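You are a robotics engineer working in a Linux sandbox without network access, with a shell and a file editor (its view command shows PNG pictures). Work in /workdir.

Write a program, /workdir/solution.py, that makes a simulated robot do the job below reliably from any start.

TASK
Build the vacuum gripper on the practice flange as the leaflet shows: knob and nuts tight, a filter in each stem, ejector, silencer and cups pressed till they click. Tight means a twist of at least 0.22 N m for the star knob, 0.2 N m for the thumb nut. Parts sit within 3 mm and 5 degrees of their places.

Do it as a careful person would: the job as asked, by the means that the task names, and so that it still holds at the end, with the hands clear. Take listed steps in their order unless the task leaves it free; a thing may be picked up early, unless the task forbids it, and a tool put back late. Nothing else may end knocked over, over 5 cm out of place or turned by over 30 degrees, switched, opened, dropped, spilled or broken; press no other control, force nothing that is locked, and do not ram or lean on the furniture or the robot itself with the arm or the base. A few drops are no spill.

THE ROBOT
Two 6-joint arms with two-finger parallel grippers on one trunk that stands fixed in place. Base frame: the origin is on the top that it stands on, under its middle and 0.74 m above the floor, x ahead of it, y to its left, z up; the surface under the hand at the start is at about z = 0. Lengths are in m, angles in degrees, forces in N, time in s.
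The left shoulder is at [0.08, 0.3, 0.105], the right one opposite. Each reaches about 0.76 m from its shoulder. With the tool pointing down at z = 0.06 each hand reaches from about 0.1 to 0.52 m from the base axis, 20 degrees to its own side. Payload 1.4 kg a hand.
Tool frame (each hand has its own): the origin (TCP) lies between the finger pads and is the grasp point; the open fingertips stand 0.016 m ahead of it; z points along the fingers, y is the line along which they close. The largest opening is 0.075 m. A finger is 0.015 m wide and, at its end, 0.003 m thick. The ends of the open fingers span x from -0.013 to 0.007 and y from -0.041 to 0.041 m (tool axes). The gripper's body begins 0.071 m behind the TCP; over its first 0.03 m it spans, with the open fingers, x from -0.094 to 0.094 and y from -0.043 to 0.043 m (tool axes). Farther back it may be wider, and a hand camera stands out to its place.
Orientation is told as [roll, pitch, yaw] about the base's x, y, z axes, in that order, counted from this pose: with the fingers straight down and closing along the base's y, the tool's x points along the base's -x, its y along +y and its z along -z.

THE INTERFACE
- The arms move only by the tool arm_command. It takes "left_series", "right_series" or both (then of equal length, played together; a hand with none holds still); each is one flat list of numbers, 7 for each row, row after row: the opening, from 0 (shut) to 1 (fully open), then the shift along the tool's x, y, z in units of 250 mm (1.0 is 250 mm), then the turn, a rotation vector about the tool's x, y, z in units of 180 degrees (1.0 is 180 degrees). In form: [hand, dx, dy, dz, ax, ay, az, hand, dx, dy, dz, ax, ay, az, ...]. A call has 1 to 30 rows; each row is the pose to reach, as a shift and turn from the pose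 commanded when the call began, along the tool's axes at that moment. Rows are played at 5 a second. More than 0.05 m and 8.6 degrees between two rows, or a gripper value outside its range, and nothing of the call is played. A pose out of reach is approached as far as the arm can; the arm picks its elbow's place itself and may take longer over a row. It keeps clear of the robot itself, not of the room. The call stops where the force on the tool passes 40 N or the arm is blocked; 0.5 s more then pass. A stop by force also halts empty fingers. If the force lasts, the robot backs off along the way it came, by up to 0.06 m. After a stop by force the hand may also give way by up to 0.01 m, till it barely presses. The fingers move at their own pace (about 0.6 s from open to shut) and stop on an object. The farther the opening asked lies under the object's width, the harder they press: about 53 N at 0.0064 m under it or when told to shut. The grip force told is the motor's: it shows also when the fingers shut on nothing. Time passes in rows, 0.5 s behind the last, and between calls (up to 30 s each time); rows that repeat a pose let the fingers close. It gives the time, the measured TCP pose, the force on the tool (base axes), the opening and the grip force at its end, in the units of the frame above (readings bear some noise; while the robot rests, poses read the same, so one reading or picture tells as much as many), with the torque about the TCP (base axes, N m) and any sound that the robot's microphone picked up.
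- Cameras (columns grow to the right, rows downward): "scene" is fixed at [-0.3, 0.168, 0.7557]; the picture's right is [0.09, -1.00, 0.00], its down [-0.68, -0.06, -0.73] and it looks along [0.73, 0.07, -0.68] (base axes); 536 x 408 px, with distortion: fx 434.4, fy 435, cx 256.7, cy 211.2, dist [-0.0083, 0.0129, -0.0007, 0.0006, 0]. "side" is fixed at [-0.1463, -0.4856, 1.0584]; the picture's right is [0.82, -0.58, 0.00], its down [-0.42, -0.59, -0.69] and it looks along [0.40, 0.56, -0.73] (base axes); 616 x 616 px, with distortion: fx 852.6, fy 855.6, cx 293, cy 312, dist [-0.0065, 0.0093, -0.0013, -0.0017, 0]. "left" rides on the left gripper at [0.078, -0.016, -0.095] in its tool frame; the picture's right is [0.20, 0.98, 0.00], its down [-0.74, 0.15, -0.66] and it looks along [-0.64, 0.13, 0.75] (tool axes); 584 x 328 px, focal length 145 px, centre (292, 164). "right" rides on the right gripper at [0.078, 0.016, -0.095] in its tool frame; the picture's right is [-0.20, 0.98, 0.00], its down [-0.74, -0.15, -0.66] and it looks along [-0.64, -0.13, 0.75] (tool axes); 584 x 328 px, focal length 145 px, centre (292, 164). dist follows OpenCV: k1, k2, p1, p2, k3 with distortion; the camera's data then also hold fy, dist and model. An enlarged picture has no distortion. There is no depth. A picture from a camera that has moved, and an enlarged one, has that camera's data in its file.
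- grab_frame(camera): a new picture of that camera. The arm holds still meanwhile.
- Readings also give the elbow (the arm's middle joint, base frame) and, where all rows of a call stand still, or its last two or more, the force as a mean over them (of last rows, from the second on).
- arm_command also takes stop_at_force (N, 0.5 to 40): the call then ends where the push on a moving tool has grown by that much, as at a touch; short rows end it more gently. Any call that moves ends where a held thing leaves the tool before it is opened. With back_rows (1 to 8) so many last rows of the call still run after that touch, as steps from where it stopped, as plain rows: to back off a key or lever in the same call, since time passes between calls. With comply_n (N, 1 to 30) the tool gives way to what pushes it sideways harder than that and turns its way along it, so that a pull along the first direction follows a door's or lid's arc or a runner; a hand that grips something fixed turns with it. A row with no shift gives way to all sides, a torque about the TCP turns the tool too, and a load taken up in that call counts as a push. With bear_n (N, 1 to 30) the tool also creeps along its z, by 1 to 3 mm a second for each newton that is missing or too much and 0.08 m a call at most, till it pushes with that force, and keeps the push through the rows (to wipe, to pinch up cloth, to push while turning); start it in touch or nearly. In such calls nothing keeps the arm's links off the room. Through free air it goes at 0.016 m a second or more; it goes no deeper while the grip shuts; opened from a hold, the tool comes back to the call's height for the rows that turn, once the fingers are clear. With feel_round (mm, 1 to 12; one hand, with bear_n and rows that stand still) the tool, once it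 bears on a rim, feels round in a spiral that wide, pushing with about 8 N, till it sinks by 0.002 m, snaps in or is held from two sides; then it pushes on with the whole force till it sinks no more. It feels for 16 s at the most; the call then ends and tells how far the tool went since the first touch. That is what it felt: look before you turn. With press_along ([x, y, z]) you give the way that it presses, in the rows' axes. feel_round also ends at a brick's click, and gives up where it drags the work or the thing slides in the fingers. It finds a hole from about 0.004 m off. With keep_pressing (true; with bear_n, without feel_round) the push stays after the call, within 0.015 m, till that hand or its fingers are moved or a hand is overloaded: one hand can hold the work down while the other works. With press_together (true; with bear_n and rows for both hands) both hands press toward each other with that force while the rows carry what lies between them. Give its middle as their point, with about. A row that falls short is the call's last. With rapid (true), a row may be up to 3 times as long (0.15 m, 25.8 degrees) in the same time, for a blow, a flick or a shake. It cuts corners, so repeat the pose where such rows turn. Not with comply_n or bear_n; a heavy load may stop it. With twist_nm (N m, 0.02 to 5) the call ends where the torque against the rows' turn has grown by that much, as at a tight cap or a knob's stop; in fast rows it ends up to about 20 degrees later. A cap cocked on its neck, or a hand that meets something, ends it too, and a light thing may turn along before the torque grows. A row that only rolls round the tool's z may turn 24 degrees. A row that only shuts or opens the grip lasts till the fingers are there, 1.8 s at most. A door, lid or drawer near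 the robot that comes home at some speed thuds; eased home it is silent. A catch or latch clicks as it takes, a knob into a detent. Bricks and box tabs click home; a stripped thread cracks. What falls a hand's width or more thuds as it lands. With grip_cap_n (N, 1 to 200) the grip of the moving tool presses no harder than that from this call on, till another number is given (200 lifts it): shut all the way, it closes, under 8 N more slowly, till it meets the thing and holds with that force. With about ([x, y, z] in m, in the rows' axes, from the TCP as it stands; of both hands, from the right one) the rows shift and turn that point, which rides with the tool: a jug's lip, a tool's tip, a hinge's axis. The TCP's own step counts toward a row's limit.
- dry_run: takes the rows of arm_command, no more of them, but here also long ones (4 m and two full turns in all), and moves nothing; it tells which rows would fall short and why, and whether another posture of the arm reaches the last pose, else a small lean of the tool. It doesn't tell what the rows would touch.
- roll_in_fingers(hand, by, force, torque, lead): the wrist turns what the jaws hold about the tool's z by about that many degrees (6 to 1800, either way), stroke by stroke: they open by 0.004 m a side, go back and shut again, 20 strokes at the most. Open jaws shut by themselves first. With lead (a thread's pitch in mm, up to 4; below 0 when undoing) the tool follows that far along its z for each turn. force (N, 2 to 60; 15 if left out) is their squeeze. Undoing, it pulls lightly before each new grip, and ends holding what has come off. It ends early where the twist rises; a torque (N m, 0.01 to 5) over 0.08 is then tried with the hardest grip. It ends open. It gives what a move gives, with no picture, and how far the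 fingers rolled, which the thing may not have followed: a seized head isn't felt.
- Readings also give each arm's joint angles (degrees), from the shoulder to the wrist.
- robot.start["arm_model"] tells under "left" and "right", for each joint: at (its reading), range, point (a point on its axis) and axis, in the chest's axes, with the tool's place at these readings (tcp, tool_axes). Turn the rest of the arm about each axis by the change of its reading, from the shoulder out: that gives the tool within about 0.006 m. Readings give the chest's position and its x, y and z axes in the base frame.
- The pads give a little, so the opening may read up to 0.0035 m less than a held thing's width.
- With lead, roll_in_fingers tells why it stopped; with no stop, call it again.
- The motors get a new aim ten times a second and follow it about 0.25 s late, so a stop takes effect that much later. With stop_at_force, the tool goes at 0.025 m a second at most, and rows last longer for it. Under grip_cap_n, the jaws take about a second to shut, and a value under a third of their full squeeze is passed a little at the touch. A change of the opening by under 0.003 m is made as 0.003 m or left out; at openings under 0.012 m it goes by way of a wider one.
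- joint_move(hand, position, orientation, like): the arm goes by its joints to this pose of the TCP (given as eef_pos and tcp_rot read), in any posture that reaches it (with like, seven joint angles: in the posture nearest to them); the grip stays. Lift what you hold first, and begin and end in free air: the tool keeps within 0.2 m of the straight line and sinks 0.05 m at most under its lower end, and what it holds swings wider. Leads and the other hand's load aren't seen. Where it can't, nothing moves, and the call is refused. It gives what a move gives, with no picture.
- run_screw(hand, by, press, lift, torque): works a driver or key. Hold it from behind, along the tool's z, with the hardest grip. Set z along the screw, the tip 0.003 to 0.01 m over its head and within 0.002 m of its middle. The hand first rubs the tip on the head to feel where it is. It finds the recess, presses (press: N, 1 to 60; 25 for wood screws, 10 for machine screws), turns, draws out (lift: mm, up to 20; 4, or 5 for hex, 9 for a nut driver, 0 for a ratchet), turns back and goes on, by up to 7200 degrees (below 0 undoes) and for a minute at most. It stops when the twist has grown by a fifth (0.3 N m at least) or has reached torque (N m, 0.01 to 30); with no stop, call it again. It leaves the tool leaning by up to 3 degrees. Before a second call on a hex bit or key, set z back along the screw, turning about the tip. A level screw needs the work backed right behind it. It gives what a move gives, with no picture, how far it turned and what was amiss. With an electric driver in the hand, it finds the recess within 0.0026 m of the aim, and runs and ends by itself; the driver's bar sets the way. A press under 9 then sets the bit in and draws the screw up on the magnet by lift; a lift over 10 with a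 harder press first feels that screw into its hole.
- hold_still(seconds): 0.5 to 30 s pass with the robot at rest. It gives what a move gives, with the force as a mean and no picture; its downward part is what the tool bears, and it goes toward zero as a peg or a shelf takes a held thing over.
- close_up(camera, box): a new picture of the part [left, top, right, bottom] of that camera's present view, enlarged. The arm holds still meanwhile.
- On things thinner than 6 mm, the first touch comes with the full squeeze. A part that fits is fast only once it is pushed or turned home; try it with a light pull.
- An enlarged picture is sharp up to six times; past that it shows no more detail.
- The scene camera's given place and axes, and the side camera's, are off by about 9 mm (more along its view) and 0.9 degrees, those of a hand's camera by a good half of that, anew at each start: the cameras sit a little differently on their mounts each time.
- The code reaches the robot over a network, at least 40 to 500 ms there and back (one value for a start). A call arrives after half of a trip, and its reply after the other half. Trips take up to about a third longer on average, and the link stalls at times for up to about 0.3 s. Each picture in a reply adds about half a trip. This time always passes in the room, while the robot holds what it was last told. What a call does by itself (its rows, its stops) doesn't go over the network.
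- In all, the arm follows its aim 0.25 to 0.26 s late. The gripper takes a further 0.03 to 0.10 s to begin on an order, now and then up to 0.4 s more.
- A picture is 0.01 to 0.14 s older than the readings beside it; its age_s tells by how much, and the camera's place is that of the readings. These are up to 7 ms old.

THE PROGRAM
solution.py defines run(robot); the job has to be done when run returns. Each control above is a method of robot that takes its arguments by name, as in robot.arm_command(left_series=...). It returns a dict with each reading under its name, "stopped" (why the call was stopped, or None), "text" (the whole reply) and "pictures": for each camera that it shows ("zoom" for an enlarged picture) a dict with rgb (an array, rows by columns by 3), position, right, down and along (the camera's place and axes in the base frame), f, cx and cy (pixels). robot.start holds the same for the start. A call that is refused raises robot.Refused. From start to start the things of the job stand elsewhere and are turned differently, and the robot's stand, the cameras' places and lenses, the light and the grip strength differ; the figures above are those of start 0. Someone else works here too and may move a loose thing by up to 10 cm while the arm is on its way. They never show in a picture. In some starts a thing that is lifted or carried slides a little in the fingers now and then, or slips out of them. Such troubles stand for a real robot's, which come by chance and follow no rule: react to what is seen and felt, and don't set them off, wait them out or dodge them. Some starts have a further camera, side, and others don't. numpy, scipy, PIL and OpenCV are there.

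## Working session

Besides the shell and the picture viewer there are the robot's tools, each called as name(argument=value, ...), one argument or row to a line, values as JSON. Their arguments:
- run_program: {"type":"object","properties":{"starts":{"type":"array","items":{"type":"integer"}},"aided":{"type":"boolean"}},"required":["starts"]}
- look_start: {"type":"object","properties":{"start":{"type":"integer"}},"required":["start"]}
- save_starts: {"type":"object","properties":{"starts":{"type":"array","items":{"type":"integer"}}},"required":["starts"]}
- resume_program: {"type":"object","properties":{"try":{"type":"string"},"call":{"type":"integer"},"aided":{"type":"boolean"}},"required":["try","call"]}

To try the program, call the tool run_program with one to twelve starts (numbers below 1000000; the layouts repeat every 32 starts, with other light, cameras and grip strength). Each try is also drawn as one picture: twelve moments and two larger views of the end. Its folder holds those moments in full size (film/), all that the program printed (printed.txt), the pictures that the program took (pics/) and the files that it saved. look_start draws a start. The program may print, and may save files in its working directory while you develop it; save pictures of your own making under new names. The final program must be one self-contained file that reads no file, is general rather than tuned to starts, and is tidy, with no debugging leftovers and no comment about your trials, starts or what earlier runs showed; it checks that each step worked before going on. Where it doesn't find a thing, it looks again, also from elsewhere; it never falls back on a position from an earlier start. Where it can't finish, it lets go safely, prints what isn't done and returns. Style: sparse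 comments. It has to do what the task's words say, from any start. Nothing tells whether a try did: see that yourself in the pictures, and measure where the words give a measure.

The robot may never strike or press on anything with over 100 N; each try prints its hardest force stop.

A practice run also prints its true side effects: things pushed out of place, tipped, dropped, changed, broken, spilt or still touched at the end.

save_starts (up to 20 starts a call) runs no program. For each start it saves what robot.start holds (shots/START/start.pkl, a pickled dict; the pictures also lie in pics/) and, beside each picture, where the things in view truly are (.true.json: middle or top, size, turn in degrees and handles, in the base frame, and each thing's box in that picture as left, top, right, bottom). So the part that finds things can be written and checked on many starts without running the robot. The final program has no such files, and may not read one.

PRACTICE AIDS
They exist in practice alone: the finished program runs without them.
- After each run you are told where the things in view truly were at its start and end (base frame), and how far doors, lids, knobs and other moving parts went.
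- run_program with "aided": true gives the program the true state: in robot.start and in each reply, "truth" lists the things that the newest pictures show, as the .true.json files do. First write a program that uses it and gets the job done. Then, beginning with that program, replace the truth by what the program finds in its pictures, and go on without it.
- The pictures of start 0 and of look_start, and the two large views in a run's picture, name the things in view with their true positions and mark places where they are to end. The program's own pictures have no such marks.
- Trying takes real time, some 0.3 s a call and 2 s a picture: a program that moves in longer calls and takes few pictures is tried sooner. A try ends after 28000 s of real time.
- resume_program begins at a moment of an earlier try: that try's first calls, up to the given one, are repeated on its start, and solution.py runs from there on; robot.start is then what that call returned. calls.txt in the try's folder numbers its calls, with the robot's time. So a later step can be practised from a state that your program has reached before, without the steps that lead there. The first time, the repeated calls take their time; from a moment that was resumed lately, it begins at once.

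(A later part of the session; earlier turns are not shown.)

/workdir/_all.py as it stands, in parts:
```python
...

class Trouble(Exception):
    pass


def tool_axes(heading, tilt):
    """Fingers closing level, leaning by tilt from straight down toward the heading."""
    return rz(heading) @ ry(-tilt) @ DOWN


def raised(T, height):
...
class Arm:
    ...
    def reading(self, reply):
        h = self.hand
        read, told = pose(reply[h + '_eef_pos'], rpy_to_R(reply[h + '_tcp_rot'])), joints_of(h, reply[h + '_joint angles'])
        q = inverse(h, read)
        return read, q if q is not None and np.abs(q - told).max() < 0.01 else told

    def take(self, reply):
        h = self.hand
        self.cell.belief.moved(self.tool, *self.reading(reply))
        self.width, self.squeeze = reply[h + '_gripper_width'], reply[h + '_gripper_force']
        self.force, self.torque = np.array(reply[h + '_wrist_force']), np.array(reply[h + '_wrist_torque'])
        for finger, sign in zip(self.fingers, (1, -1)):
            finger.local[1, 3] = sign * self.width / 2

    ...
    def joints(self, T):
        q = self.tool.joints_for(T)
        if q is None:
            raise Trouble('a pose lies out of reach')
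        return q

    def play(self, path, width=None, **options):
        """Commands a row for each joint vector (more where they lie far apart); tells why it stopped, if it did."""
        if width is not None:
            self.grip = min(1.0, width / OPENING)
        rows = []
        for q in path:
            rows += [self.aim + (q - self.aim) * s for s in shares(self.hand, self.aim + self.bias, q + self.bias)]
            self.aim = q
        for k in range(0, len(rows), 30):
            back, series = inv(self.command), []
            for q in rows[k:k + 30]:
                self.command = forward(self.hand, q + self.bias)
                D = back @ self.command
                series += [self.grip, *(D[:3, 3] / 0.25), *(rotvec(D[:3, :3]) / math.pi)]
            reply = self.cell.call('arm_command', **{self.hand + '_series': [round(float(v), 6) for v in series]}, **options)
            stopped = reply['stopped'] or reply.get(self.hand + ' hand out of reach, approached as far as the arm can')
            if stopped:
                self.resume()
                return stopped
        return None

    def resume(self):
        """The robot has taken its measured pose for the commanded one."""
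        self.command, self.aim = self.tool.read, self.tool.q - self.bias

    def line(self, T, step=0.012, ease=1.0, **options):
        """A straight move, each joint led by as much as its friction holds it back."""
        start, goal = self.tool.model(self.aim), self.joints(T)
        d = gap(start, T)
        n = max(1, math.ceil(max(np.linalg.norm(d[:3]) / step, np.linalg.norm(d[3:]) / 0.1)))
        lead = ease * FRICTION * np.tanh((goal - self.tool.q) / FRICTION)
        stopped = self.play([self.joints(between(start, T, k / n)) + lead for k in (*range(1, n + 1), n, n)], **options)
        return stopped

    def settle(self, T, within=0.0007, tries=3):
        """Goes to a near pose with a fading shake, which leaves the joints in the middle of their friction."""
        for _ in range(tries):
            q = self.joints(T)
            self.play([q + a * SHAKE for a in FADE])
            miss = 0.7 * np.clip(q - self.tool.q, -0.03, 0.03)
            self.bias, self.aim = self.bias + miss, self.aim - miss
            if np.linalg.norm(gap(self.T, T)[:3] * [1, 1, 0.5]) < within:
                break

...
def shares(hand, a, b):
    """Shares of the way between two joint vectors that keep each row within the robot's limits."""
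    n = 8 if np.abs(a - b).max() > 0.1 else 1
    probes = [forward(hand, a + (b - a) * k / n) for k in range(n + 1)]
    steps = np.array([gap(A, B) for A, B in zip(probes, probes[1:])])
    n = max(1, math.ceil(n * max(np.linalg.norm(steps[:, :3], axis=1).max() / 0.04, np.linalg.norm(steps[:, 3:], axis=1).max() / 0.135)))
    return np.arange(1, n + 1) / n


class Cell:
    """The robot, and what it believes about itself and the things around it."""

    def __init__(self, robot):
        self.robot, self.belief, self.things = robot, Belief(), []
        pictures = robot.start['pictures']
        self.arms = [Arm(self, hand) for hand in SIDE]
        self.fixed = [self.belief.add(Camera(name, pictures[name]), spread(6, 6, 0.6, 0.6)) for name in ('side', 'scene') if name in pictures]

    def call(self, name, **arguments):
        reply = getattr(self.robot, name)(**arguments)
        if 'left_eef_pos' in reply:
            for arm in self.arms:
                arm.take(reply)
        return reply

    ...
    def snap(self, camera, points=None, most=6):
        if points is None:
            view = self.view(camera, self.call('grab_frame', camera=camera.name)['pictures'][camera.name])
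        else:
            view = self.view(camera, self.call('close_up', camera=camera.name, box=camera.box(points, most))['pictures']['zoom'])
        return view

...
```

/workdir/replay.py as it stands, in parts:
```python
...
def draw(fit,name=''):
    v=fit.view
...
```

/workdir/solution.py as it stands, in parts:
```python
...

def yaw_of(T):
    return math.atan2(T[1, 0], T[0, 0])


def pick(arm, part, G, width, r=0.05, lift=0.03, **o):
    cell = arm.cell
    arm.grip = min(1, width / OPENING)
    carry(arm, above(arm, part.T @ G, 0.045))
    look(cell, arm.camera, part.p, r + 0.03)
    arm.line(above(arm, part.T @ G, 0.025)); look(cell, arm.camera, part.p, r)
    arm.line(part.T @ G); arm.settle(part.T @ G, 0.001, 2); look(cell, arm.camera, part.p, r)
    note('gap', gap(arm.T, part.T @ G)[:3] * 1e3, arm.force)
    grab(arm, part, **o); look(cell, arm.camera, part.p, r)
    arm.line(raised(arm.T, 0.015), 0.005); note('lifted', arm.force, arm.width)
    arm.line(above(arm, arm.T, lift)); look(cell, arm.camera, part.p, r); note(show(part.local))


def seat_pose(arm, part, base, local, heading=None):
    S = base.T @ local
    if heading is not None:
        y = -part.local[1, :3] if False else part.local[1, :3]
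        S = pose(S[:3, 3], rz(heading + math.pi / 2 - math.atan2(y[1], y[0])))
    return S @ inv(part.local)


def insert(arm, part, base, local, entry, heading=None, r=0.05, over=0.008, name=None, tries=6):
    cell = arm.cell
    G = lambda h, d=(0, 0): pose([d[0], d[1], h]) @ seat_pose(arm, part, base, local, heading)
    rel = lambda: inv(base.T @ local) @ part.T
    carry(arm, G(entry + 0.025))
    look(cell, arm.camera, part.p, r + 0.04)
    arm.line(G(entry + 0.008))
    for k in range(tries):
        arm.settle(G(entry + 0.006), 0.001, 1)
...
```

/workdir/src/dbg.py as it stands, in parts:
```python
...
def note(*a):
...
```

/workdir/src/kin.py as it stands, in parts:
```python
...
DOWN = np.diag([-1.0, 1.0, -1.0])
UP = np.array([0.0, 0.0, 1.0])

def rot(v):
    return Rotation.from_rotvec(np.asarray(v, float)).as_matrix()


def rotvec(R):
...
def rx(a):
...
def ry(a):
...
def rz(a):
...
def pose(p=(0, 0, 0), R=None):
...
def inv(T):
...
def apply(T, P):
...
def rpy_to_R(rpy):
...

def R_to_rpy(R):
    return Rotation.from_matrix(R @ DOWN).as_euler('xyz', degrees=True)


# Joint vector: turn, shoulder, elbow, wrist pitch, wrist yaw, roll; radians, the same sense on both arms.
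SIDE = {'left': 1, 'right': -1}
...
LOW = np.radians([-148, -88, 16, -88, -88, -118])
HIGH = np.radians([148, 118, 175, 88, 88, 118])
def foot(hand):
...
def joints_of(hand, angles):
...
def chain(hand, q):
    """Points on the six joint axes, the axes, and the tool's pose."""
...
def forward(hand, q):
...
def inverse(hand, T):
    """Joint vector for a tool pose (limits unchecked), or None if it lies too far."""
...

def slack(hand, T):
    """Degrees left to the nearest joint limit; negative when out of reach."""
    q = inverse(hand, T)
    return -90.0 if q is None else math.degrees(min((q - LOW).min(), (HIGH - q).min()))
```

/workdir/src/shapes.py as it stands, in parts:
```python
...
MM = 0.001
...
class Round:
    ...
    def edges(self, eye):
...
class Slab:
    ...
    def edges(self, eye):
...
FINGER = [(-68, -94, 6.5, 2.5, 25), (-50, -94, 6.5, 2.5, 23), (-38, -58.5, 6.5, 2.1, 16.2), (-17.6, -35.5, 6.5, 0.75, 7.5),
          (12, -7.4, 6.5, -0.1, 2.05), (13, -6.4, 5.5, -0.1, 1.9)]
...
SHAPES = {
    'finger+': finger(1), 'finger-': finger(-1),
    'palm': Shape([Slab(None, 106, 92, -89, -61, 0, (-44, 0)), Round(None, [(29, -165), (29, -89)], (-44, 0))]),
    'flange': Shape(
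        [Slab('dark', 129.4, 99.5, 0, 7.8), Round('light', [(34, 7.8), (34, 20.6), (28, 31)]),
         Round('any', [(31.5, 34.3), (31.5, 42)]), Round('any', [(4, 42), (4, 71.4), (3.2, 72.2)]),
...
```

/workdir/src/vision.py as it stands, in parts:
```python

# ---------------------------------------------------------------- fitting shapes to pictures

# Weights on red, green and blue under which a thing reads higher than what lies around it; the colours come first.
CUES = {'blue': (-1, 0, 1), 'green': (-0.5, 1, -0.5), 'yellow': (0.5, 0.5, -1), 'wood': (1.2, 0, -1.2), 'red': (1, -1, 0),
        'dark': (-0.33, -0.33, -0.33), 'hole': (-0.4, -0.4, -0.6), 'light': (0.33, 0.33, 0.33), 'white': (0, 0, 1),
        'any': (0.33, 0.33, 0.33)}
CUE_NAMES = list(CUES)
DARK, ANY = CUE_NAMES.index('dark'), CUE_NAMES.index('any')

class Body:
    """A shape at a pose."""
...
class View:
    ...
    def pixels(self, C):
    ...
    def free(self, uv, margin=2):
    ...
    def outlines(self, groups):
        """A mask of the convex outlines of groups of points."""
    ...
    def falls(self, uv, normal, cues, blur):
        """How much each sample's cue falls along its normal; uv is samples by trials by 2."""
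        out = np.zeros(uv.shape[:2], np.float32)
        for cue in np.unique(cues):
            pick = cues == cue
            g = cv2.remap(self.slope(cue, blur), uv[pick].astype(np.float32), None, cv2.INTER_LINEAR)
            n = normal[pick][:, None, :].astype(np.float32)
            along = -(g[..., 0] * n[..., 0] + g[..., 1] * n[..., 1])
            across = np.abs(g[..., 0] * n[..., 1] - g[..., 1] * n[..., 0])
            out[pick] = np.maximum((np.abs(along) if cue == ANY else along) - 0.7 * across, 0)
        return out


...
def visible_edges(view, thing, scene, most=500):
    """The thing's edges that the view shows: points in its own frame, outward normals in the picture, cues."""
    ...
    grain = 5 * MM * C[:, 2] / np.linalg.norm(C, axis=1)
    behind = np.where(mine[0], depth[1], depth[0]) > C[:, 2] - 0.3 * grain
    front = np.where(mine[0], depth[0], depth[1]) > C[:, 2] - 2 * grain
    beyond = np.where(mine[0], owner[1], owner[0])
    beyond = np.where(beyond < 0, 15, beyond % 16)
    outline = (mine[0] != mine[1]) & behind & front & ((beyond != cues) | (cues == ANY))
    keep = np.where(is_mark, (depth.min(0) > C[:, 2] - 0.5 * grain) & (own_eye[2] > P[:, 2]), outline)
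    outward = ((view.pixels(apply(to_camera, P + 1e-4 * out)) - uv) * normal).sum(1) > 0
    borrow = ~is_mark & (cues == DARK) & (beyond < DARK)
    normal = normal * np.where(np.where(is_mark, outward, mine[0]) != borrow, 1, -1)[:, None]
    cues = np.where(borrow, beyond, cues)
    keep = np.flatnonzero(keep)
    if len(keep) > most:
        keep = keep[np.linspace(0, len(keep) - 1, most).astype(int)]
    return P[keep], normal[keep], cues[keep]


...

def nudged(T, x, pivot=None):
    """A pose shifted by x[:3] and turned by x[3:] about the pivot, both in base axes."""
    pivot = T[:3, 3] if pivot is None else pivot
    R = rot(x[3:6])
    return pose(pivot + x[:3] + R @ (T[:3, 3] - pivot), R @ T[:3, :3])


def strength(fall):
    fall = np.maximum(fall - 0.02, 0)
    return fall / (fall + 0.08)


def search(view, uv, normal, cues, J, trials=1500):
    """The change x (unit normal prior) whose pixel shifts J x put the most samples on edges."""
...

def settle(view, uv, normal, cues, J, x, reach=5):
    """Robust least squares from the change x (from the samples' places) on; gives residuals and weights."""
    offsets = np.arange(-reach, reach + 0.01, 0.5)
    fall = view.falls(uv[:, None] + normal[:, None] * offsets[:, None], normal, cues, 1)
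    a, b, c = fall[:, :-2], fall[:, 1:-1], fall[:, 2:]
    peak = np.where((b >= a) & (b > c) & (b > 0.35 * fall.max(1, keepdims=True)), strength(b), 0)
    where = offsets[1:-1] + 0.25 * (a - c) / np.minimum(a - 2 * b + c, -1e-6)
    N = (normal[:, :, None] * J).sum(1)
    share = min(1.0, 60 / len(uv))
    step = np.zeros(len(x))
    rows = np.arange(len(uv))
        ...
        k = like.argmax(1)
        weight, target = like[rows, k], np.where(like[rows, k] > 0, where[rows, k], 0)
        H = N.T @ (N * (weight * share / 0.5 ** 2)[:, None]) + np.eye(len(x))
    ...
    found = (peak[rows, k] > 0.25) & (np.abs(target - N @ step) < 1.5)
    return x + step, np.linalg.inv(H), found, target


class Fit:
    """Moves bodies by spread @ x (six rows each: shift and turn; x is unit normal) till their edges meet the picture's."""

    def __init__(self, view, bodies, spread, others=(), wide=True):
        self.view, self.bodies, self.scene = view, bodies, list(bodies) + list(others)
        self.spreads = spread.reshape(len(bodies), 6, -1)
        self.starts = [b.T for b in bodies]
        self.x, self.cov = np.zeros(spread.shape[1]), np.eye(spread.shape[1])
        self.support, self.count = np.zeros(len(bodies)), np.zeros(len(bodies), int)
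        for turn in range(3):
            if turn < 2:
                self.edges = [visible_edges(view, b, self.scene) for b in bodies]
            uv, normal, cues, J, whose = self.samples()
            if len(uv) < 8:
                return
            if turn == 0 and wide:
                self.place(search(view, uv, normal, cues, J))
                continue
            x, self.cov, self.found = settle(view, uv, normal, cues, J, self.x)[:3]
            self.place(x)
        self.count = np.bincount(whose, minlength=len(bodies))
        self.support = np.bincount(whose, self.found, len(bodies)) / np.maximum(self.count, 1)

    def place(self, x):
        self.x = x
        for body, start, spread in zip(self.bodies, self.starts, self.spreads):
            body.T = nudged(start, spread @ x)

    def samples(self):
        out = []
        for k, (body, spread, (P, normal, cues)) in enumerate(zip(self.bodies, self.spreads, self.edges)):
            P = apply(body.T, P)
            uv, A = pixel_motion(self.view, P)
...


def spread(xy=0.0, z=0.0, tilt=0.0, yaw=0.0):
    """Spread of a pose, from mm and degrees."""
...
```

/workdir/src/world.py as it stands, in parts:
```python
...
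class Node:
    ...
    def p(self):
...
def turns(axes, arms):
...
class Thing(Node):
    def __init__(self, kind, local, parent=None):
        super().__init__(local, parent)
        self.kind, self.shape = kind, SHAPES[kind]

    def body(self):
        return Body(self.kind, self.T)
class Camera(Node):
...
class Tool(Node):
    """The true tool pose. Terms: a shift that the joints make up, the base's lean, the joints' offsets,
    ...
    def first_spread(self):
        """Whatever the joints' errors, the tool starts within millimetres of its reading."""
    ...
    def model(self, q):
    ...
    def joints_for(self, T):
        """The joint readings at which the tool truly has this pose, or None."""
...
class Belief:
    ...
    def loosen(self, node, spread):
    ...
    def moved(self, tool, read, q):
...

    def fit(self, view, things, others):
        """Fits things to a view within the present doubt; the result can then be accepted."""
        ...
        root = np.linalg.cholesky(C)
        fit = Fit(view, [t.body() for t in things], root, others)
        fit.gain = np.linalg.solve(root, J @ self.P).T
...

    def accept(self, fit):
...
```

View /workdir/v/a.png

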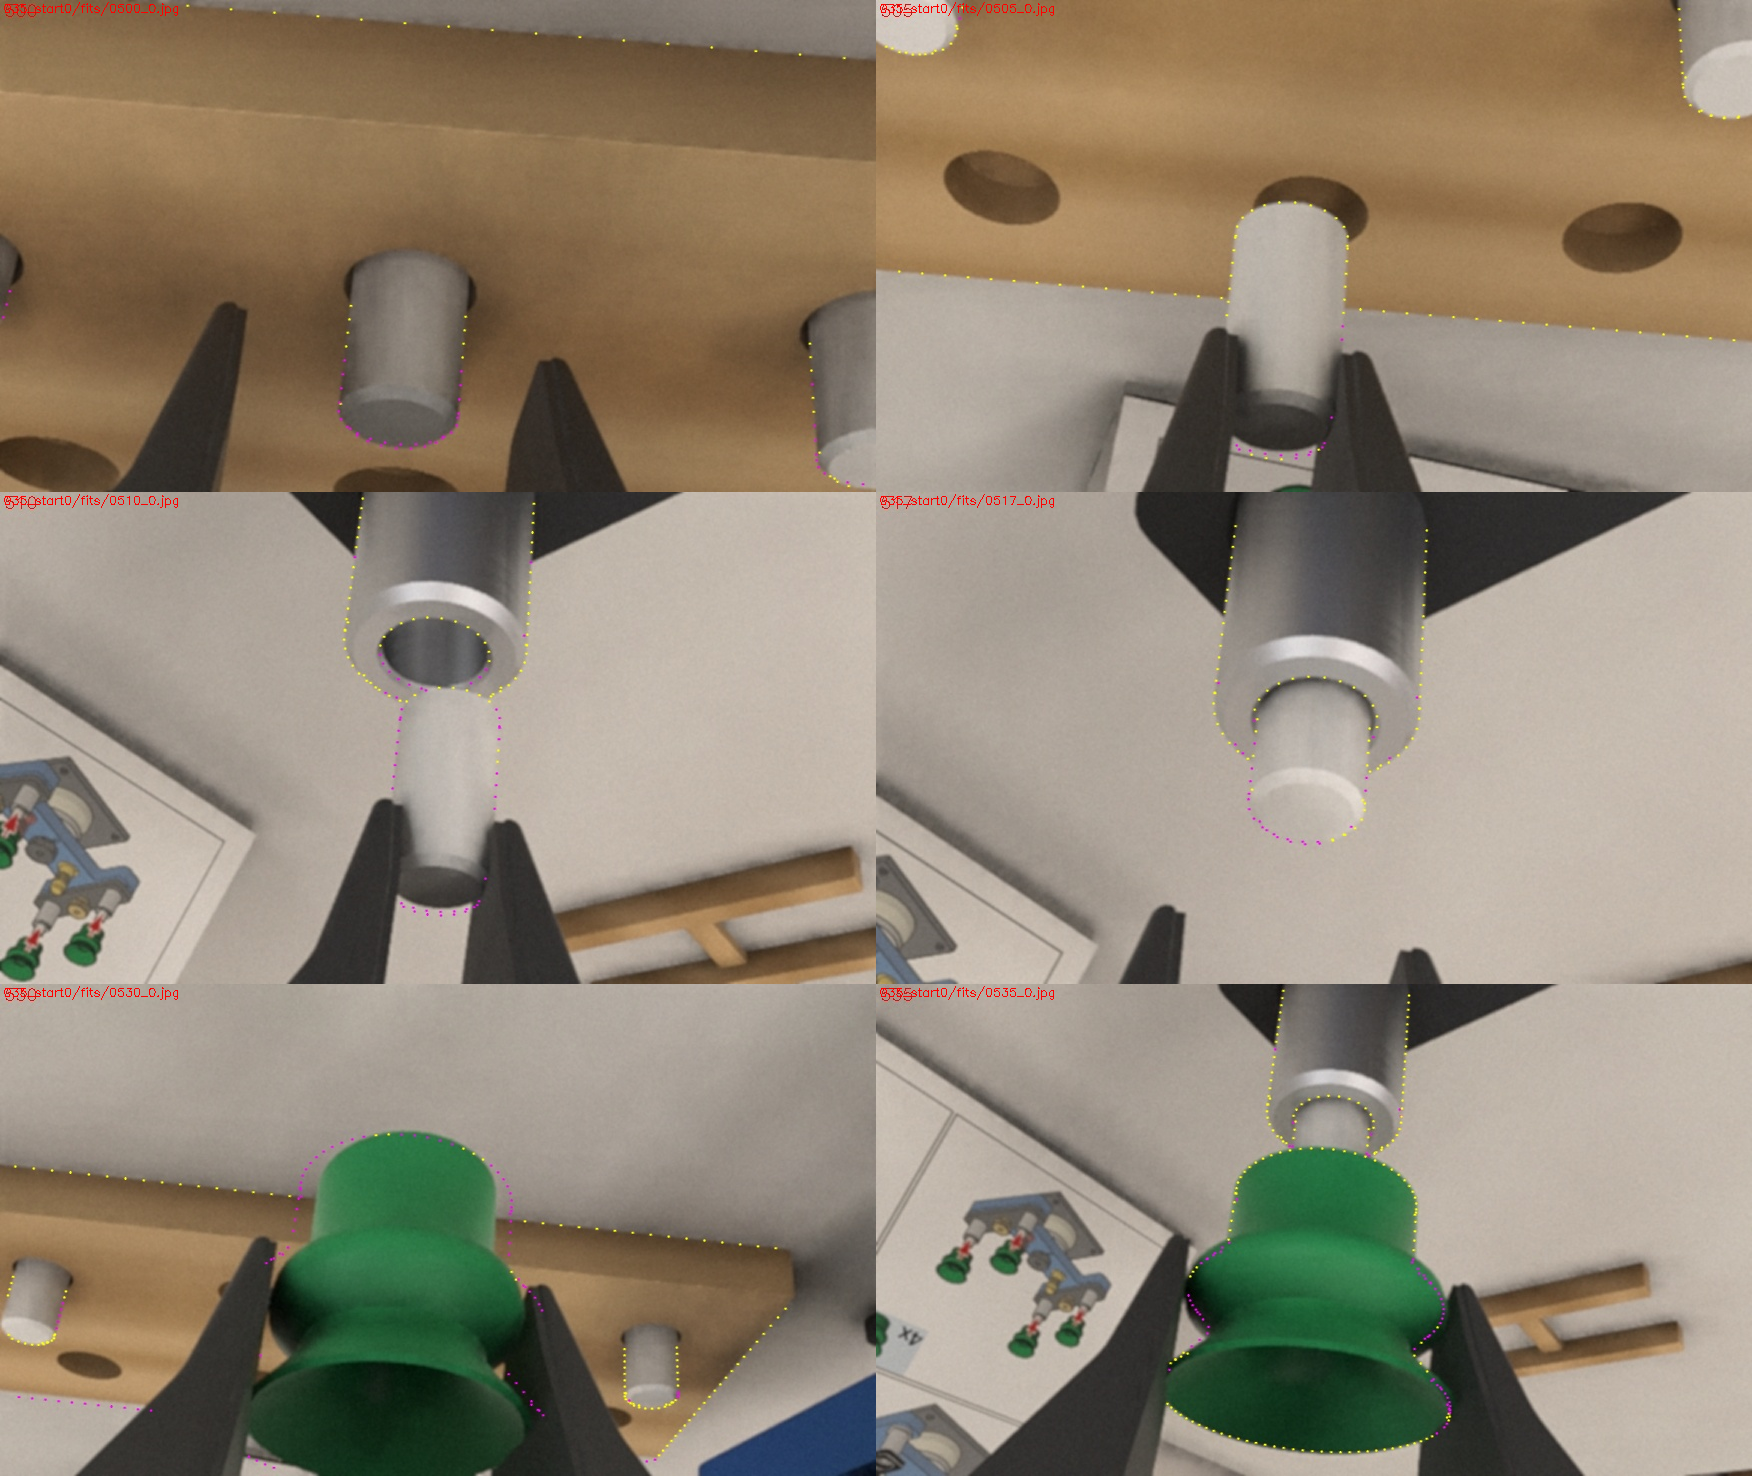

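```bash
cd /workdir/src && python3 - <<'E'
s=open('vision.py').read()
s=s.replace("""'light': (0.33, 0.33, 0.33), 'white': (0, 0, 1),
        'any': (0.33, 0.33, 0.33)}""","""'light': (0.33, 0.33, 0.33), 'white': (0.2, 0.2, 0.8),
        'any': (0.33, 0.33, 0.33)}""")
s=s.replace("DARK, ANY = CUE_NAMES.index('dark'), CUE_NAMES.index('any')","DARK, WHITE, ANY = (CUE_NAMES.index(name) for name in ('dark', 'white', 'any'))")
s=s.replace("the colours come first.","the colours come first,\n# and the last two may read higher or lower.")
s=s.replace("np.abs(along) if cue == ANY else along","np.abs(along) if cue >= WHITE else along")
s=s.replace("borrow = ~is_mark & (cues == DARK) & (beyond < DARK)","borrow = ~is_mark & np.isin(cues, (DARK, WHITE)) & (beyond < DARK)")
old=s[s.index("class Fit:"):s.index("    def place(self, x):")]
new='''class Fit:
    """Moves bodies by spread @ x (six rows each: shift and turn; x is unit normal) till their edges meet the picture's.
    A body's support is the share of its visible edges that were found; bodies with little support don't pull."""

    def __init__(self, view, bodies, spread, others=(), wide=True):
        self.view, self.bodies, scene = view, bodies, list(bodies) + list(others)
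        self.spreads = spread.reshape(len(bodies), 6, -1)
        self.starts = [b.T for b in bodies]
        self.x, self.cov = np.zeros(spread.shape[1]), np.eye(spread.shape[1])
        self.support, self.count = np.zeros(len(bodies)), np.zeros(len(bodies), int)
        pulls = np.ones(len(bodies))
        for turn in range(3):
            if turn < 2:
                self.edges = [visible_edges(view, b, scene) for b in bodies]
            uv, normal, cues, J, whose = self.samples()
            if len(uv) < 8:
                return
            if turn == 0 and wide:
                self.place(search(view, uv, normal, cues, J))
                continue
            x, self.cov, self.found = settle(view, uv, normal, cues, J, self.x, pulls[whose])
            self.place(x)
            self.count = np.bincount(whose, minlength=len(bodies))
            self.support = np.bincount(whose, self.found, len(bodies)) / np.maximum(self.count, 1)
            pulls = self.support > 0.25

    def sound(self):
        pulls = self.support > 0.25
        found = self.support[pulls] @ self.count[pulls]
        return found >= max(20, 0.55 * self.count[pulls].sum(), 0.25 * self.count.sum())

'''
s=s.replace(old,new)
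s=s.replace('''def settle(view, uv, normal, cues, J, x, reach=5):
    """Robust least squares from the change x (from the samples' places) on; gives residuals and weights."""
    offsets = np.arange(-reach, reach + 0.01, 0.5)''','''def settle(view, uv, normal, cues, J, x, pulls):
    """Robust least squares from the change x on: the new x, its covariance, and which samples lie on edges."""
    offsets = np.arange(-5, 5.01, 0.5)''')
s=s.replace("weight, target = like[rows, k], np.where","weight, target = like[rows, k] * pulls, np.where")
s=s.replace("return x + step, np.linalg.inv(H), found, target","return x + step, np.linalg.inv(H), found")
open('vision.py','w').write(s)

s=open('world.py').read()
s=s.replace("def fit(self, view, things, others):","def fit(self, view, things, others, wide):").replace("root, others)","root, others, wide)")
s=s.replace("""        self.kind, self.shape = kind, SHAPES[kind]

    def body""","""        self.kind, self.shape = kind, SHAPES[kind]

    def body""")
open('world.py','w').write(s)

s=open('kin.py').read()
s=s[:s.index("def slack(hand, T):")].rstrip()+"\n"
old=s[s.index("def R_to_rpy(R):"):s.index("# Joint vector:")]
s=s.replace(old,'''def yaw_of(T):
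    return math.atan2(T[1, 0], T[0, 0])


def lean_of(T):
    return math.acos(max(-1.0, min(1.0, T[2, 2])))


def raised(T, height):
    return pose(T[:3, 3] + height * UP, T[:3, :3])


def nudged(T, x, pivot=None):
    """A pose shifted by x[:3] and turned by x[3:] about the pivot, both in base axes."""
    pivot = T[:3, 3] if pivot is None else pivot
    R = rot(x[3:6])
    return pose(pivot + x[:3] + R @ (T[:3, 3] - pivot), R @ T[:3, :3])


def gap(A, B):
    return np.r_[B[:3, 3] - A[:3, 3], rotvec(B[:3, :3] @ A[:3, :3].T)]


def between(A, B, share):
    return nudged(A, share * gap(A, B))


def tool_axes(heading, tilt):
    """Fingers closing level, leaning by tilt from straight down toward the heading."""
    return rz(heading) @ ry(-tilt) @ DOWN


''')
s=s.replace('''def rot(v):
    return Rotation.from_rotvec(np.asarray(v, float)).as_matrix()
''','''class Trouble(Exception):
    pass


# ---------------------------------------------------------------- poses and the arm's geometry

def rot(v):
    return cv2.Rodrigues(np.array(v, float))[0]
''')
open('kin.py','w').write(s)
s=open('vision.py').read()
s=s.replace(s[s.index("def nudged(T, x, pivot=None):"):s.index("def strength(fall):")],"")
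open('vision.py','w').write(s)
E
cat > arm.py <<'E'


# ---------------------------------------------------------------- the arms and the cameras

OPENING = 0.075
SHAKE = np.radians([0.8, 0.8, -1.0, 1.0, 0.5, 0.5])
FRICTION = np.radians([0.2, 0.35, 0.35, 0.35, 0.2, 0.2])
STIFFNESS = np.array([80, 80, 80, 10, 10, 10.0])
FADE = [1.1, -1.0, 0.9, -0.8, 0.7, -0.6, 0.5, -0.35, 0.2, 0, 0]
LEAFLET = pose([0, 0.27, 0.139], rx(math.radians(60)))
WALL = pose([0, 0.51, 0])


def shares(hand, a, b, pace):
    """Shares of the way between two joint vectors that keep each row within the robot's limits."""
    n = 8 if np.abs(a - b).max() > 0.1 else 1
    probes = [forward(hand, a + (b - a) * k / n) for k in range(n + 1)]
    steps = np.array([gap(A, B) for A, B in zip(probes, probes[1:])])
    rows = max(np.linalg.norm(steps[:, :3], axis=1).max() / 0.04, np.linalg.norm(steps[:, 3:], axis=1).max() / 0.135)
    n = max(1, math.ceil(n * rows / pace))
    return np.arange(1, n + 1) / n


class Arm:
    def __init__(self, cell, hand):
        self.cell, self.hand, self.grip, self.held = cell, hand, 1.0, None
        belief, start = cell.belief, cell.robot.start
        self.tool = Tool(hand, *self.reading(start))
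        belief.add(self.tool, self.tool.first_spread())
        self.camera = belief.add(Camera(hand, start['pictures'][hand], self.tool), spread(3.5, 3.5, 0.5, 0.5))
        self.fingers = [belief.add(Thing(kind, np.eye(4), self.tool), spread(0.1)) for kind in ('finger+', 'finger-')]
        self.take(start)
        self.bias = np.zeros(6)
        self.resume()

    def reading(self, reply):
        h = self.hand
        read, told = pose(reply[h + '_eef_pos'], rpy_to_R(reply[h + '_tcp_rot'])), joints_of(h, reply[h + '_joint angles'])
        q = inverse(h, read)
        return read, q if q is not None and np.abs(q - told).max() < 0.01 else told

    def take(self, reply):
        h = self.hand
        self.cell.belief.moved(self.tool, *self.reading(reply))
        self.width = reply[h + '_gripper_width']
        self.force, self.torque = np.array(reply[h + '_wrist_force']), np.array(reply[h + '_wrist_torque'])
        for finger, sign in zip(self.fingers, (1, -1)):
            finger.local[1, 3] = sign * self.width / 2

    def resume(self):
        """The robot has taken its measured pose for the commanded one."""
        self.command, self.aim = self.tool.read, self.tool.q - self.bias

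    @property
    def T(self):
        return self.tool.T

    def bearing(self, p):
        return math.atan2(p[1] - foot(self.hand)[1], p[0] - foot(self.hand)[0])

    def away(self, p):
        return math.hypot(*(p - foot(self.hand))[:2])

    def balls(self):
        return np.vstack([*link_balls(self.hand, self.tool.q), placed(self.T, body_balls(self.hand))])

    def twist(self, p):
        """Torque on the tool about the upright through a point."""
        return float((self.torque + np.cross(self.tool.p - p, self.force))[2])

    def joints(self, T):
        q = self.tool.joints_for(T)
        if q is None or (q < LOW).any() or (q > HIGH).any():
            raise Trouble('a pose lies out of reach')
        return q

    def play(self, path, width=None, **options):
        """Commands a row for each joint vector, more where they lie far apart. True if a twist ended it."""
        if width is not None:
            self.grip = min(1.0, width / OPENING)
        rows, pace = [], 2 if options.get('rapid') else 1
        for q in path:
            rows += [self.aim + (q - self.aim) * s for s in shares(self.hand, self.aim + self.bias, q + self.bias, pace)]
            self.aim = q
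        for k in range(0, len(rows), 30):
            back, series = inv(self.command), []
            for q in rows[k:k + 30]:
                self.command = forward(self.hand, q + self.bias)
                D = back @ self.command
                series += [self.grip, *(D[:3, 3] / 0.25), *(rotvec(D[:3, :3]) / math.pi)]
            reply = self.cell.call('arm_command', **{self.hand + '_series': [round(float(v), 6) for v in series]}, **options)
            stopped = reply['stopped'] or reply.get(self.hand + ' hand out of reach, approached as far as the arm can')
            if stopped:
                self.resume()
                if 'twist_nm' in options and 'torque' in stopped:
                    return True
                raise Trouble(f'the arm stopped ({stopped})')
        if self.held and self.width < 0.6 * PARTS[self.held.kind].width:
            raise Trouble(f'the {self.held.kind} left the fingers')
        return False

    def straight(self, T, step):
        start = self.tool.model(self.aim)
        d = gap(start, T)
        n = max(1, math.ceil(max(np.linalg.norm(d[:3]) / step, np.linalg.norm(d[3:]) / 0.1)))
        return [self.joints(between(start, T, k / n)) for k in range(1, n + 1)]

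    def line(self, T, step=0.012):
        """A straight move, each joint led by as much as its friction holds it back."""
        path = self.straight(T, step)
        lead = FRICTION * np.tanh((path[-1] - self.tool.q) / FRICTION)
        self.play([q + lead for q in path + path[-1:]])

    def off(self, T):
        return np.linalg.norm(gap(self.T, T)[:3] * [1, 1, 0.4])

    def settle(self, T, within, tries=2):
        """Goes to a near pose with a fading shake, which leaves the joints in the middle of their friction."""
        for _ in range(tries):
            if self.off(T) < within:
                return
            *path, q = self.straight(T, 0.012)
            self.play(path + [q + a * SHAKE for a in FADE])
            miss = 0.7 * np.clip(q - self.tool.q, -0.03, 0.03)
            self.bias, self.aim = self.bias + miss, self.aim - miss

    def set_width(self, width, **options):
        self.play([self.aim], width, **options)

    def rise(self, height):
        """Goes up, drawing back as far as its reach demands."""
        back = rz(self.bearing(self.tool.p))[:, 0]
        for drawn in np.arange(0, 0.1, 0.005):
            T = nudged(raised(self.T, height), np.r_[-drawn * back, 0, 0, 0])
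            q = self.tool.joints_for(T)
            if q is not None and (q < HIGH).all() and (q > LOW).all():
                return self.line(T)
        self.play([self.aim - [0, height / 0.35, 0, 0, 0, 0]])

    def press(self, at, forces):
        """Pushes down at a point with growing force, through the joints' springs, till a click; gives the force felt."""
        rest = self.tool.q - self.bias
        points, axes, _ = chain(self.hand, rest)
        give = -turns(axes, at - points)[2] / STIFFNESS
        before = felt = 0
        for force in forces:
            self.play([rest + f * give for f in (*np.arange(before + 4, force, 4), force, force)])
            before, felt = force, max(felt, self.force[2])
            note('press', force, self.force, self.width, self.cell.heard)
            if self.cell.clicked():
                break
        self.play([rest + f * give for f in (0.6 * before, 0.3 * before, 0)])
        return felt


class Cell:
    """The robot, and what it believes about itself and the things around it."""

    def __init__(self, robot):
        self.robot, self.belief, self.things, self.heard = robot, Belief(), [], []
        pictures = robot.start['pictures']
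        self.arms = [Arm(self, hand) for hand in SIDE]
        self.fixed = [self.belief.add(Camera(name, pictures[name]), spread(6, 6, 0.6, 0.6)) for name in ('side', 'scene') if name in pictures]

    def call(self, name, **arguments):
        reply = getattr(self.robot, name)(**arguments)
        if 'left_eef_pos' in reply:
            for arm in self.arms:
                arm.take(reply)
        if reply.get('heard'):
            self.heard.append(str(reply['heard']))
        return reply

    def clicked(self):
        return any('snap' in sound or 'click' in sound for sound in self.heard)

    def add(self, kind, local, parent, doubt):
        self.things.append(self.belief.add(Thing(kind, local, parent), doubt))
        return self.things[-1]

    def forget(self, thing):
        self.things = [t for t in self.things if t is not thing]

    def all(self, kind):
        return [t for t in self.things if t.kind == kind]

    def furniture(self):
        """The arms' plinths, and the leaflet and wall behind the flange."""
        bodies = [Body('plinth', pose(foot(hand) * [1, 1, 0])) for hand in SIDE]
        for flange in self.all('flange'):
            bodies += [Body('leaflet', flange.T @ LEAFLET), Body('wall', flange.T @ WALL)]
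        return bodies

    def hands(self, but=()):
        return [b for arm in self.arms for b in [f.body() for f in arm.fingers if f not in but] + [Body('palm', arm.T)]]

    def view(self, camera, picture):
        view = View(picture, camera.lens.white)
        if camera.parent:
            self.belief.moved(camera.parent, view.T @ inv(camera.mount), camera.parent.q)
        view.camera, view.T = camera, camera.T
        spheres = [MAST] + [link_balls(a.hand, a.tool.q)[0] if a.camera is camera else a.balls() for a in self.arms]
        view.blocked = view.outlines(rims(np.vstack(spheres), camera.p, 0.008))
        return view

    def snap(self, camera, at=None, radius=0.05):
        if at is None:
            return self.view(camera, self.call('grab_frame', camera=camera.name)['pictures'][camera.name])
        box = camera.box(at + radius * np.vstack([np.eye(3), -np.eye(3)]), 6)
        return self.view(camera, self.call('close_up', camera=camera.name, box=box)['pictures']['zoom'])

    def in_view(self, view, scale=0.0):
        """The things in the picture that show with at least so many pixels to the millimetre."""
        def shows(thing):
            C = apply(inv(view.T) @ thing.T, thing.shape.points)
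            return ((C[:, 2] > 0.03) & view.free(view.pixels(C)) & (view.f[0] * MM > scale * np.linalg.norm(C, axis=1))).any()
        return [t for t in self.things if shows(t)]

    def fit(self, view, things, wide=True):
        others = [t.body() for t in self.in_view(view) if t not in things]
        return self.belief.fit(view, things, others + self.hands(things), wide)

    def match(self, view, suspect=None, play=None, things=None):
        """Takes in what the view shows; gives the support of each thing that shows enough of itself, if the fit is sound.
        A suspect thing may have shifted by the given play."""
        things = things or self.in_view(view, 0.3)
        if not things:
            return {}
        fit = self.fit(view, things)
        k = things.index(suspect) if suspect in things else None
        if k is not None and fit.count[k] >= 12 and fit.support[k] < 0.8:
            before = self.belief.P.copy()
            self.belief.loosen(suspect, play)
            other = self.fit(view, things)
            note('   loosened', suspect.kind, '%.2f -> %.2f' % (fit.support[k], other.support[k]))
            if other.sound() and other.support[k] > max(0.55, fit.support[k] + 0.15):
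                fit = other
            else:
                self.belief.P = before
        draw(fit, things)
        if not fit.sound():
            return {}
        self.belief.accept(fit)
        view.T = view.camera.T
        return {t: s for t, s, n in zip(things, fit.support, fit.count) if n >= 12}

    def look(self, camera, at=None, radius=0.05, **options):
        return self.match(self.snap(camera, at, radius), **options)
E
cat > room.py <<'E'


# ---------------------------------------------------------------- room for the arm

def balls(a, b, radius, n):
    return np.linspace([*a, radius], [*b, radius], n)


def placed(T, local):
    return np.column_stack([apply(T, local[:, :3]), local[:, 3]])


def rims(spheres, eye, margin):
    """For each ball, points round its outline as seen from the eye."""
    sight = spheres[:, :3] - eye
    a = np.cross(sight, [0.1, 0.2, 1])
    b = np.cross(sight, a)
    turn = np.linspace(0, 2 * math.pi, 12, endpoint=False)[:, None, None]
    ring = np.cos(turn) * a / np.linalg.norm(a, axis=1)[:, None] + np.sin(turn) * b / np.linalg.norm(b, axis=1)[:, None]
    return np.moveaxis(spheres[:, :3] + ring * (spheres[:, 3:] + margin), 0, 1)


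def finger_balls():
    z, x0, x1, y0, y1 = np.array(FINGER, float).T
    out = []
    for at in (11.5, 5, -2, -10, -18, -28, -38, -52):
        a, b, inner, outer = (np.interp(at, z, side) for side in (x0, x1, y0, y1))
        r = (outer - inner) / 2
        out.append(balls((a + r, inner + r, at), (b - r, inner + r, at), r, math.ceil((b - a) / (r + 5))))
    return np.vstack(out) * MM


FINGER_BALLS = finger_balls()
PALM_BALLS = np.vstack([balls((x, -32, -76), (x, 32, -76), 18, 4) for x in (-6, -31, -57, -82)]
                       + [balls((-44, 0, -105), (-44, 0, -150), 34, 3), [(-85, 0, -102, 22)]]) * MM
MAST = np.vstack([balls((0, 0, 0.01), (0, 0, 0.06), 0.052, 3), balls((-0.01, 0, 0.11), (-0.16, 0, 0.54), 0.028, 16),
                  [(-0.15, 0, 0.6, 0.04), (-0.11, 0, 0.66, 0.11)]])
WRIST_MOTOR = np.array([-0.06, 0, 0.06])


def body_balls(hand):
    """The hand behind its fingers, and its camera, as balls (x, y, z, radius) in the tool frame."""
    camera = (78, -16 * SIDE[hand], -95)
    return np.vstack([PALM_BALLS, balls((-15, 0, -135), camera, 10, 7) * MM, np.array([*camera, 20]) * MM])


def link_balls(hand, q):
    """Balls for the column and upper arm, and for the forearm and wrist."""
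    base, shoulder, elbow, wrist, cross, _ = chain(hand, q)[0]
    crook = elbow + rz(q[0]) @ ry(q[1] + q[2]) @ [-0.06, 0, 0]
    motor = wrist + rz(q[0]) @ ry(q[1:4].sum()) @ WRIST_MOTOR
    return (np.vstack([balls(base * [1, 1, 0.3], base, 0.048, 3), balls(shoulder, elbow, 0.038, 7)]),
            np.vstack([balls(elbow, crook, 0.052, 2), balls(crook, wrist, 0.036, 6), balls(wrist, cross, 0.044, 3), [[*motor, 0.05]]]))


SAFE_LOW = np.maximum(LOW, np.radians([-180, -180, 32, -180, -180, -180]))
LIFTS = np.radians([6, 12, 20, 30])
TUCKED = np.radians([[5, 85, 80, 0], [-22, 75, 85, 0]])


class Room:
    """What an arm has to keep clear of, as boxes with rounded edges. A strain is 0 with room to spare and 1 at a touch."""

    def __init__(self, arm, bodies):
        self.arm = arm
        solids = [(b.T, s) for b in list(bodies) + arm.cell.furniture() for s in b.shape.solids]
        spheres = np.vstack([MAST] + [a.balls() for a in arm.cell.arms if a is not arm])
        self.centres = np.vstack([[apply(T, s.centre) for T, s in solids], spheres[:, :3]])
        self.axes = np.array([T[:3, :3] for T, _ in solids] + [np.eye(3)] * len(spheres))
        self.sizes = np.array([[*(s.half - s.corner), (s.z1 - s.z0) / 2, s.corner, 0] for _, s in solids]
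                              + [[0, 0, 0, 0, r + 0.012] for r in spheres[:, 3]])
        self.body = body_balls(arm.hand)

    def gaps(self, spheres, among=slice(None)):
        """From each box (rows) to each ball (columns)."""
        sizes = self.sizes[among]
        d = np.abs((spheres[:, :3] - self.centres[among, None]) @ self.axes[among]) - sizes[:, None, :3]
        x, y, z = d[..., 0], d[..., 1], d[..., 2]
        flat = np.hypot(np.maximum(x, 0), np.maximum(y, 0)) + np.minimum(np.maximum(x, y), 0) - sizes[:, 3:4]
        return np.hypot(np.maximum(flat, 0), np.maximum(z, 0)) + np.minimum(np.maximum(flat, z), 0) - sizes[:, 4:] - spheres[:, 3]

    def clearance(self, points):
        return self.gaps(np.column_stack([points, np.zeros(len(points))])).min(0)

    def crowding(self, q, T, width, margins, load=None):
        """The strain of the arm and what it carries, given the margins wanted for the fingers and for the rest."""
        finger = FINGER_BALLS + [0, width / 2, 0, 0]
        tips = np.vstack([finger, finger * [1, -1, 1, 1]] + ([] if load is None else [load]))
        hand = placed(T, np.vstack([tips, self.body]))
        margin = np.where(np.arange(len(hand)) < len(tips), *margins)
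        upper, fore = link_balls(self.arm.hand, q)
        coarse = self.gaps(np.vstack([placed(T, np.array([[-0.02, 0, -0.05, 0.17]])), upper[5:], fore]))
        gaps = self.gaps(hand, coarse[:, 0] < 0).min(0, initial=1.0)
        level = hand[:, 2] - hand[:, 3]
        gaps = np.minimum(gaps, level if load is not None else np.where(margin < margins[1], 1.0, level))
        own = np.linalg.norm(hand[:, None, :3] - upper[:, :3], axis=2) - hand[:, 3:] - upper[:, 3]
        return 1 - min(1.0, (gaps / margin).min(), coarse[:, 1:].min() / 0.035, (own.min() - 0.014) / 0.025)

    def strain(self, T, width, rises=(0.0,), limit=math.inf):
        """The strain of a working pose and of those above it, the joints' limits included."""
        worst = 0.0
        for rise in rises:
            U = raised(T, rise)
            q = self.arm.tool.joints_for(U)
            slack = -1.0 if q is None else min(3 * (q - SAFE_LOW)[2], (q - LOW).min() * 3, (HIGH - q).min() * 4) / 0.6
            if slack < 0:
                return math.inf
            worst = max(worst, 1 - slack, self.crowding(q, U, width, (0.008, 0.018)))
            if worst > limit:
                break
        return worst

    def route(self, goal):
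        """Joint vectors that lead to the goal with room to spare: straight, or by way of raised ones."""
        arm = self.arm
        load = np.zeros((0, 4))
        if arm.held:
            points = apply(arm.held.local, arm.held.shape.points[::1 + len(arm.held.shape.points) // 80])
            load = np.column_stack([points, np.zeros(len(points))])
        width = arm.width if arm.held else max(arm.width, arm.grip * OPENING)
        outs, ins = ([q] + [q - [0, a, 0, 0, 0, 0] for a in LIFTS] + [np.r_[q[0], tuck, q[5]] for tuck in TUCKED] for q in (arm.aim, goal))
        stations, known = outs + ins, {}
        tips = [forward(arm.hand, q) for q in stations]

        def length(a, b):
            d = gap(tips[a], tips[b])
            return max(np.linalg.norm(d[:3]) / 0.04, np.linalg.norm(d[3:]) / 0.135)

        def strains(a, b):
            if (a, b) not in known:
                n = math.ceil(1.6 * length(a, b)) + 1
                path = np.linspace(stations[a], stations[b], n + 1)[1:n + (b != len(outs))]
                known[a, b] = [self.crowding(q, arm.tool.model(q), width, (0.03, 0.035), load) for q in path]
            return known[a, b]

        def legs(i, j):
            stops = list(dict.fromkeys([0, i, len(outs) + j, len(outs)]))
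            return list(zip(stops, stops[1:]))

        best = (math.inf, None, None)
        ways = [legs(i, j) for i in range(len(outs)) for j in range(len(ins))]
        for rows, way in sorted((sum(length(*leg) + 1 for leg in way), way) for way in ways):
            if rows > best[0]:
                break
            met = np.array([0.0] + [s for leg in way for s in strains(*leg)])
            best = min(best, (rows + 40 * (met ** 4).sum() + 300 * (met > 0.9).sum(), met.max(), way))
        note('route', best[2], 'cost %.0f worst %.2f' % best[:2])
        if best[1] > 1:
            raise Trouble('there is no free way')
        return [stations[b] for _, b in best[2] for _ in range(2)]
E
```

```text
(no output)
```

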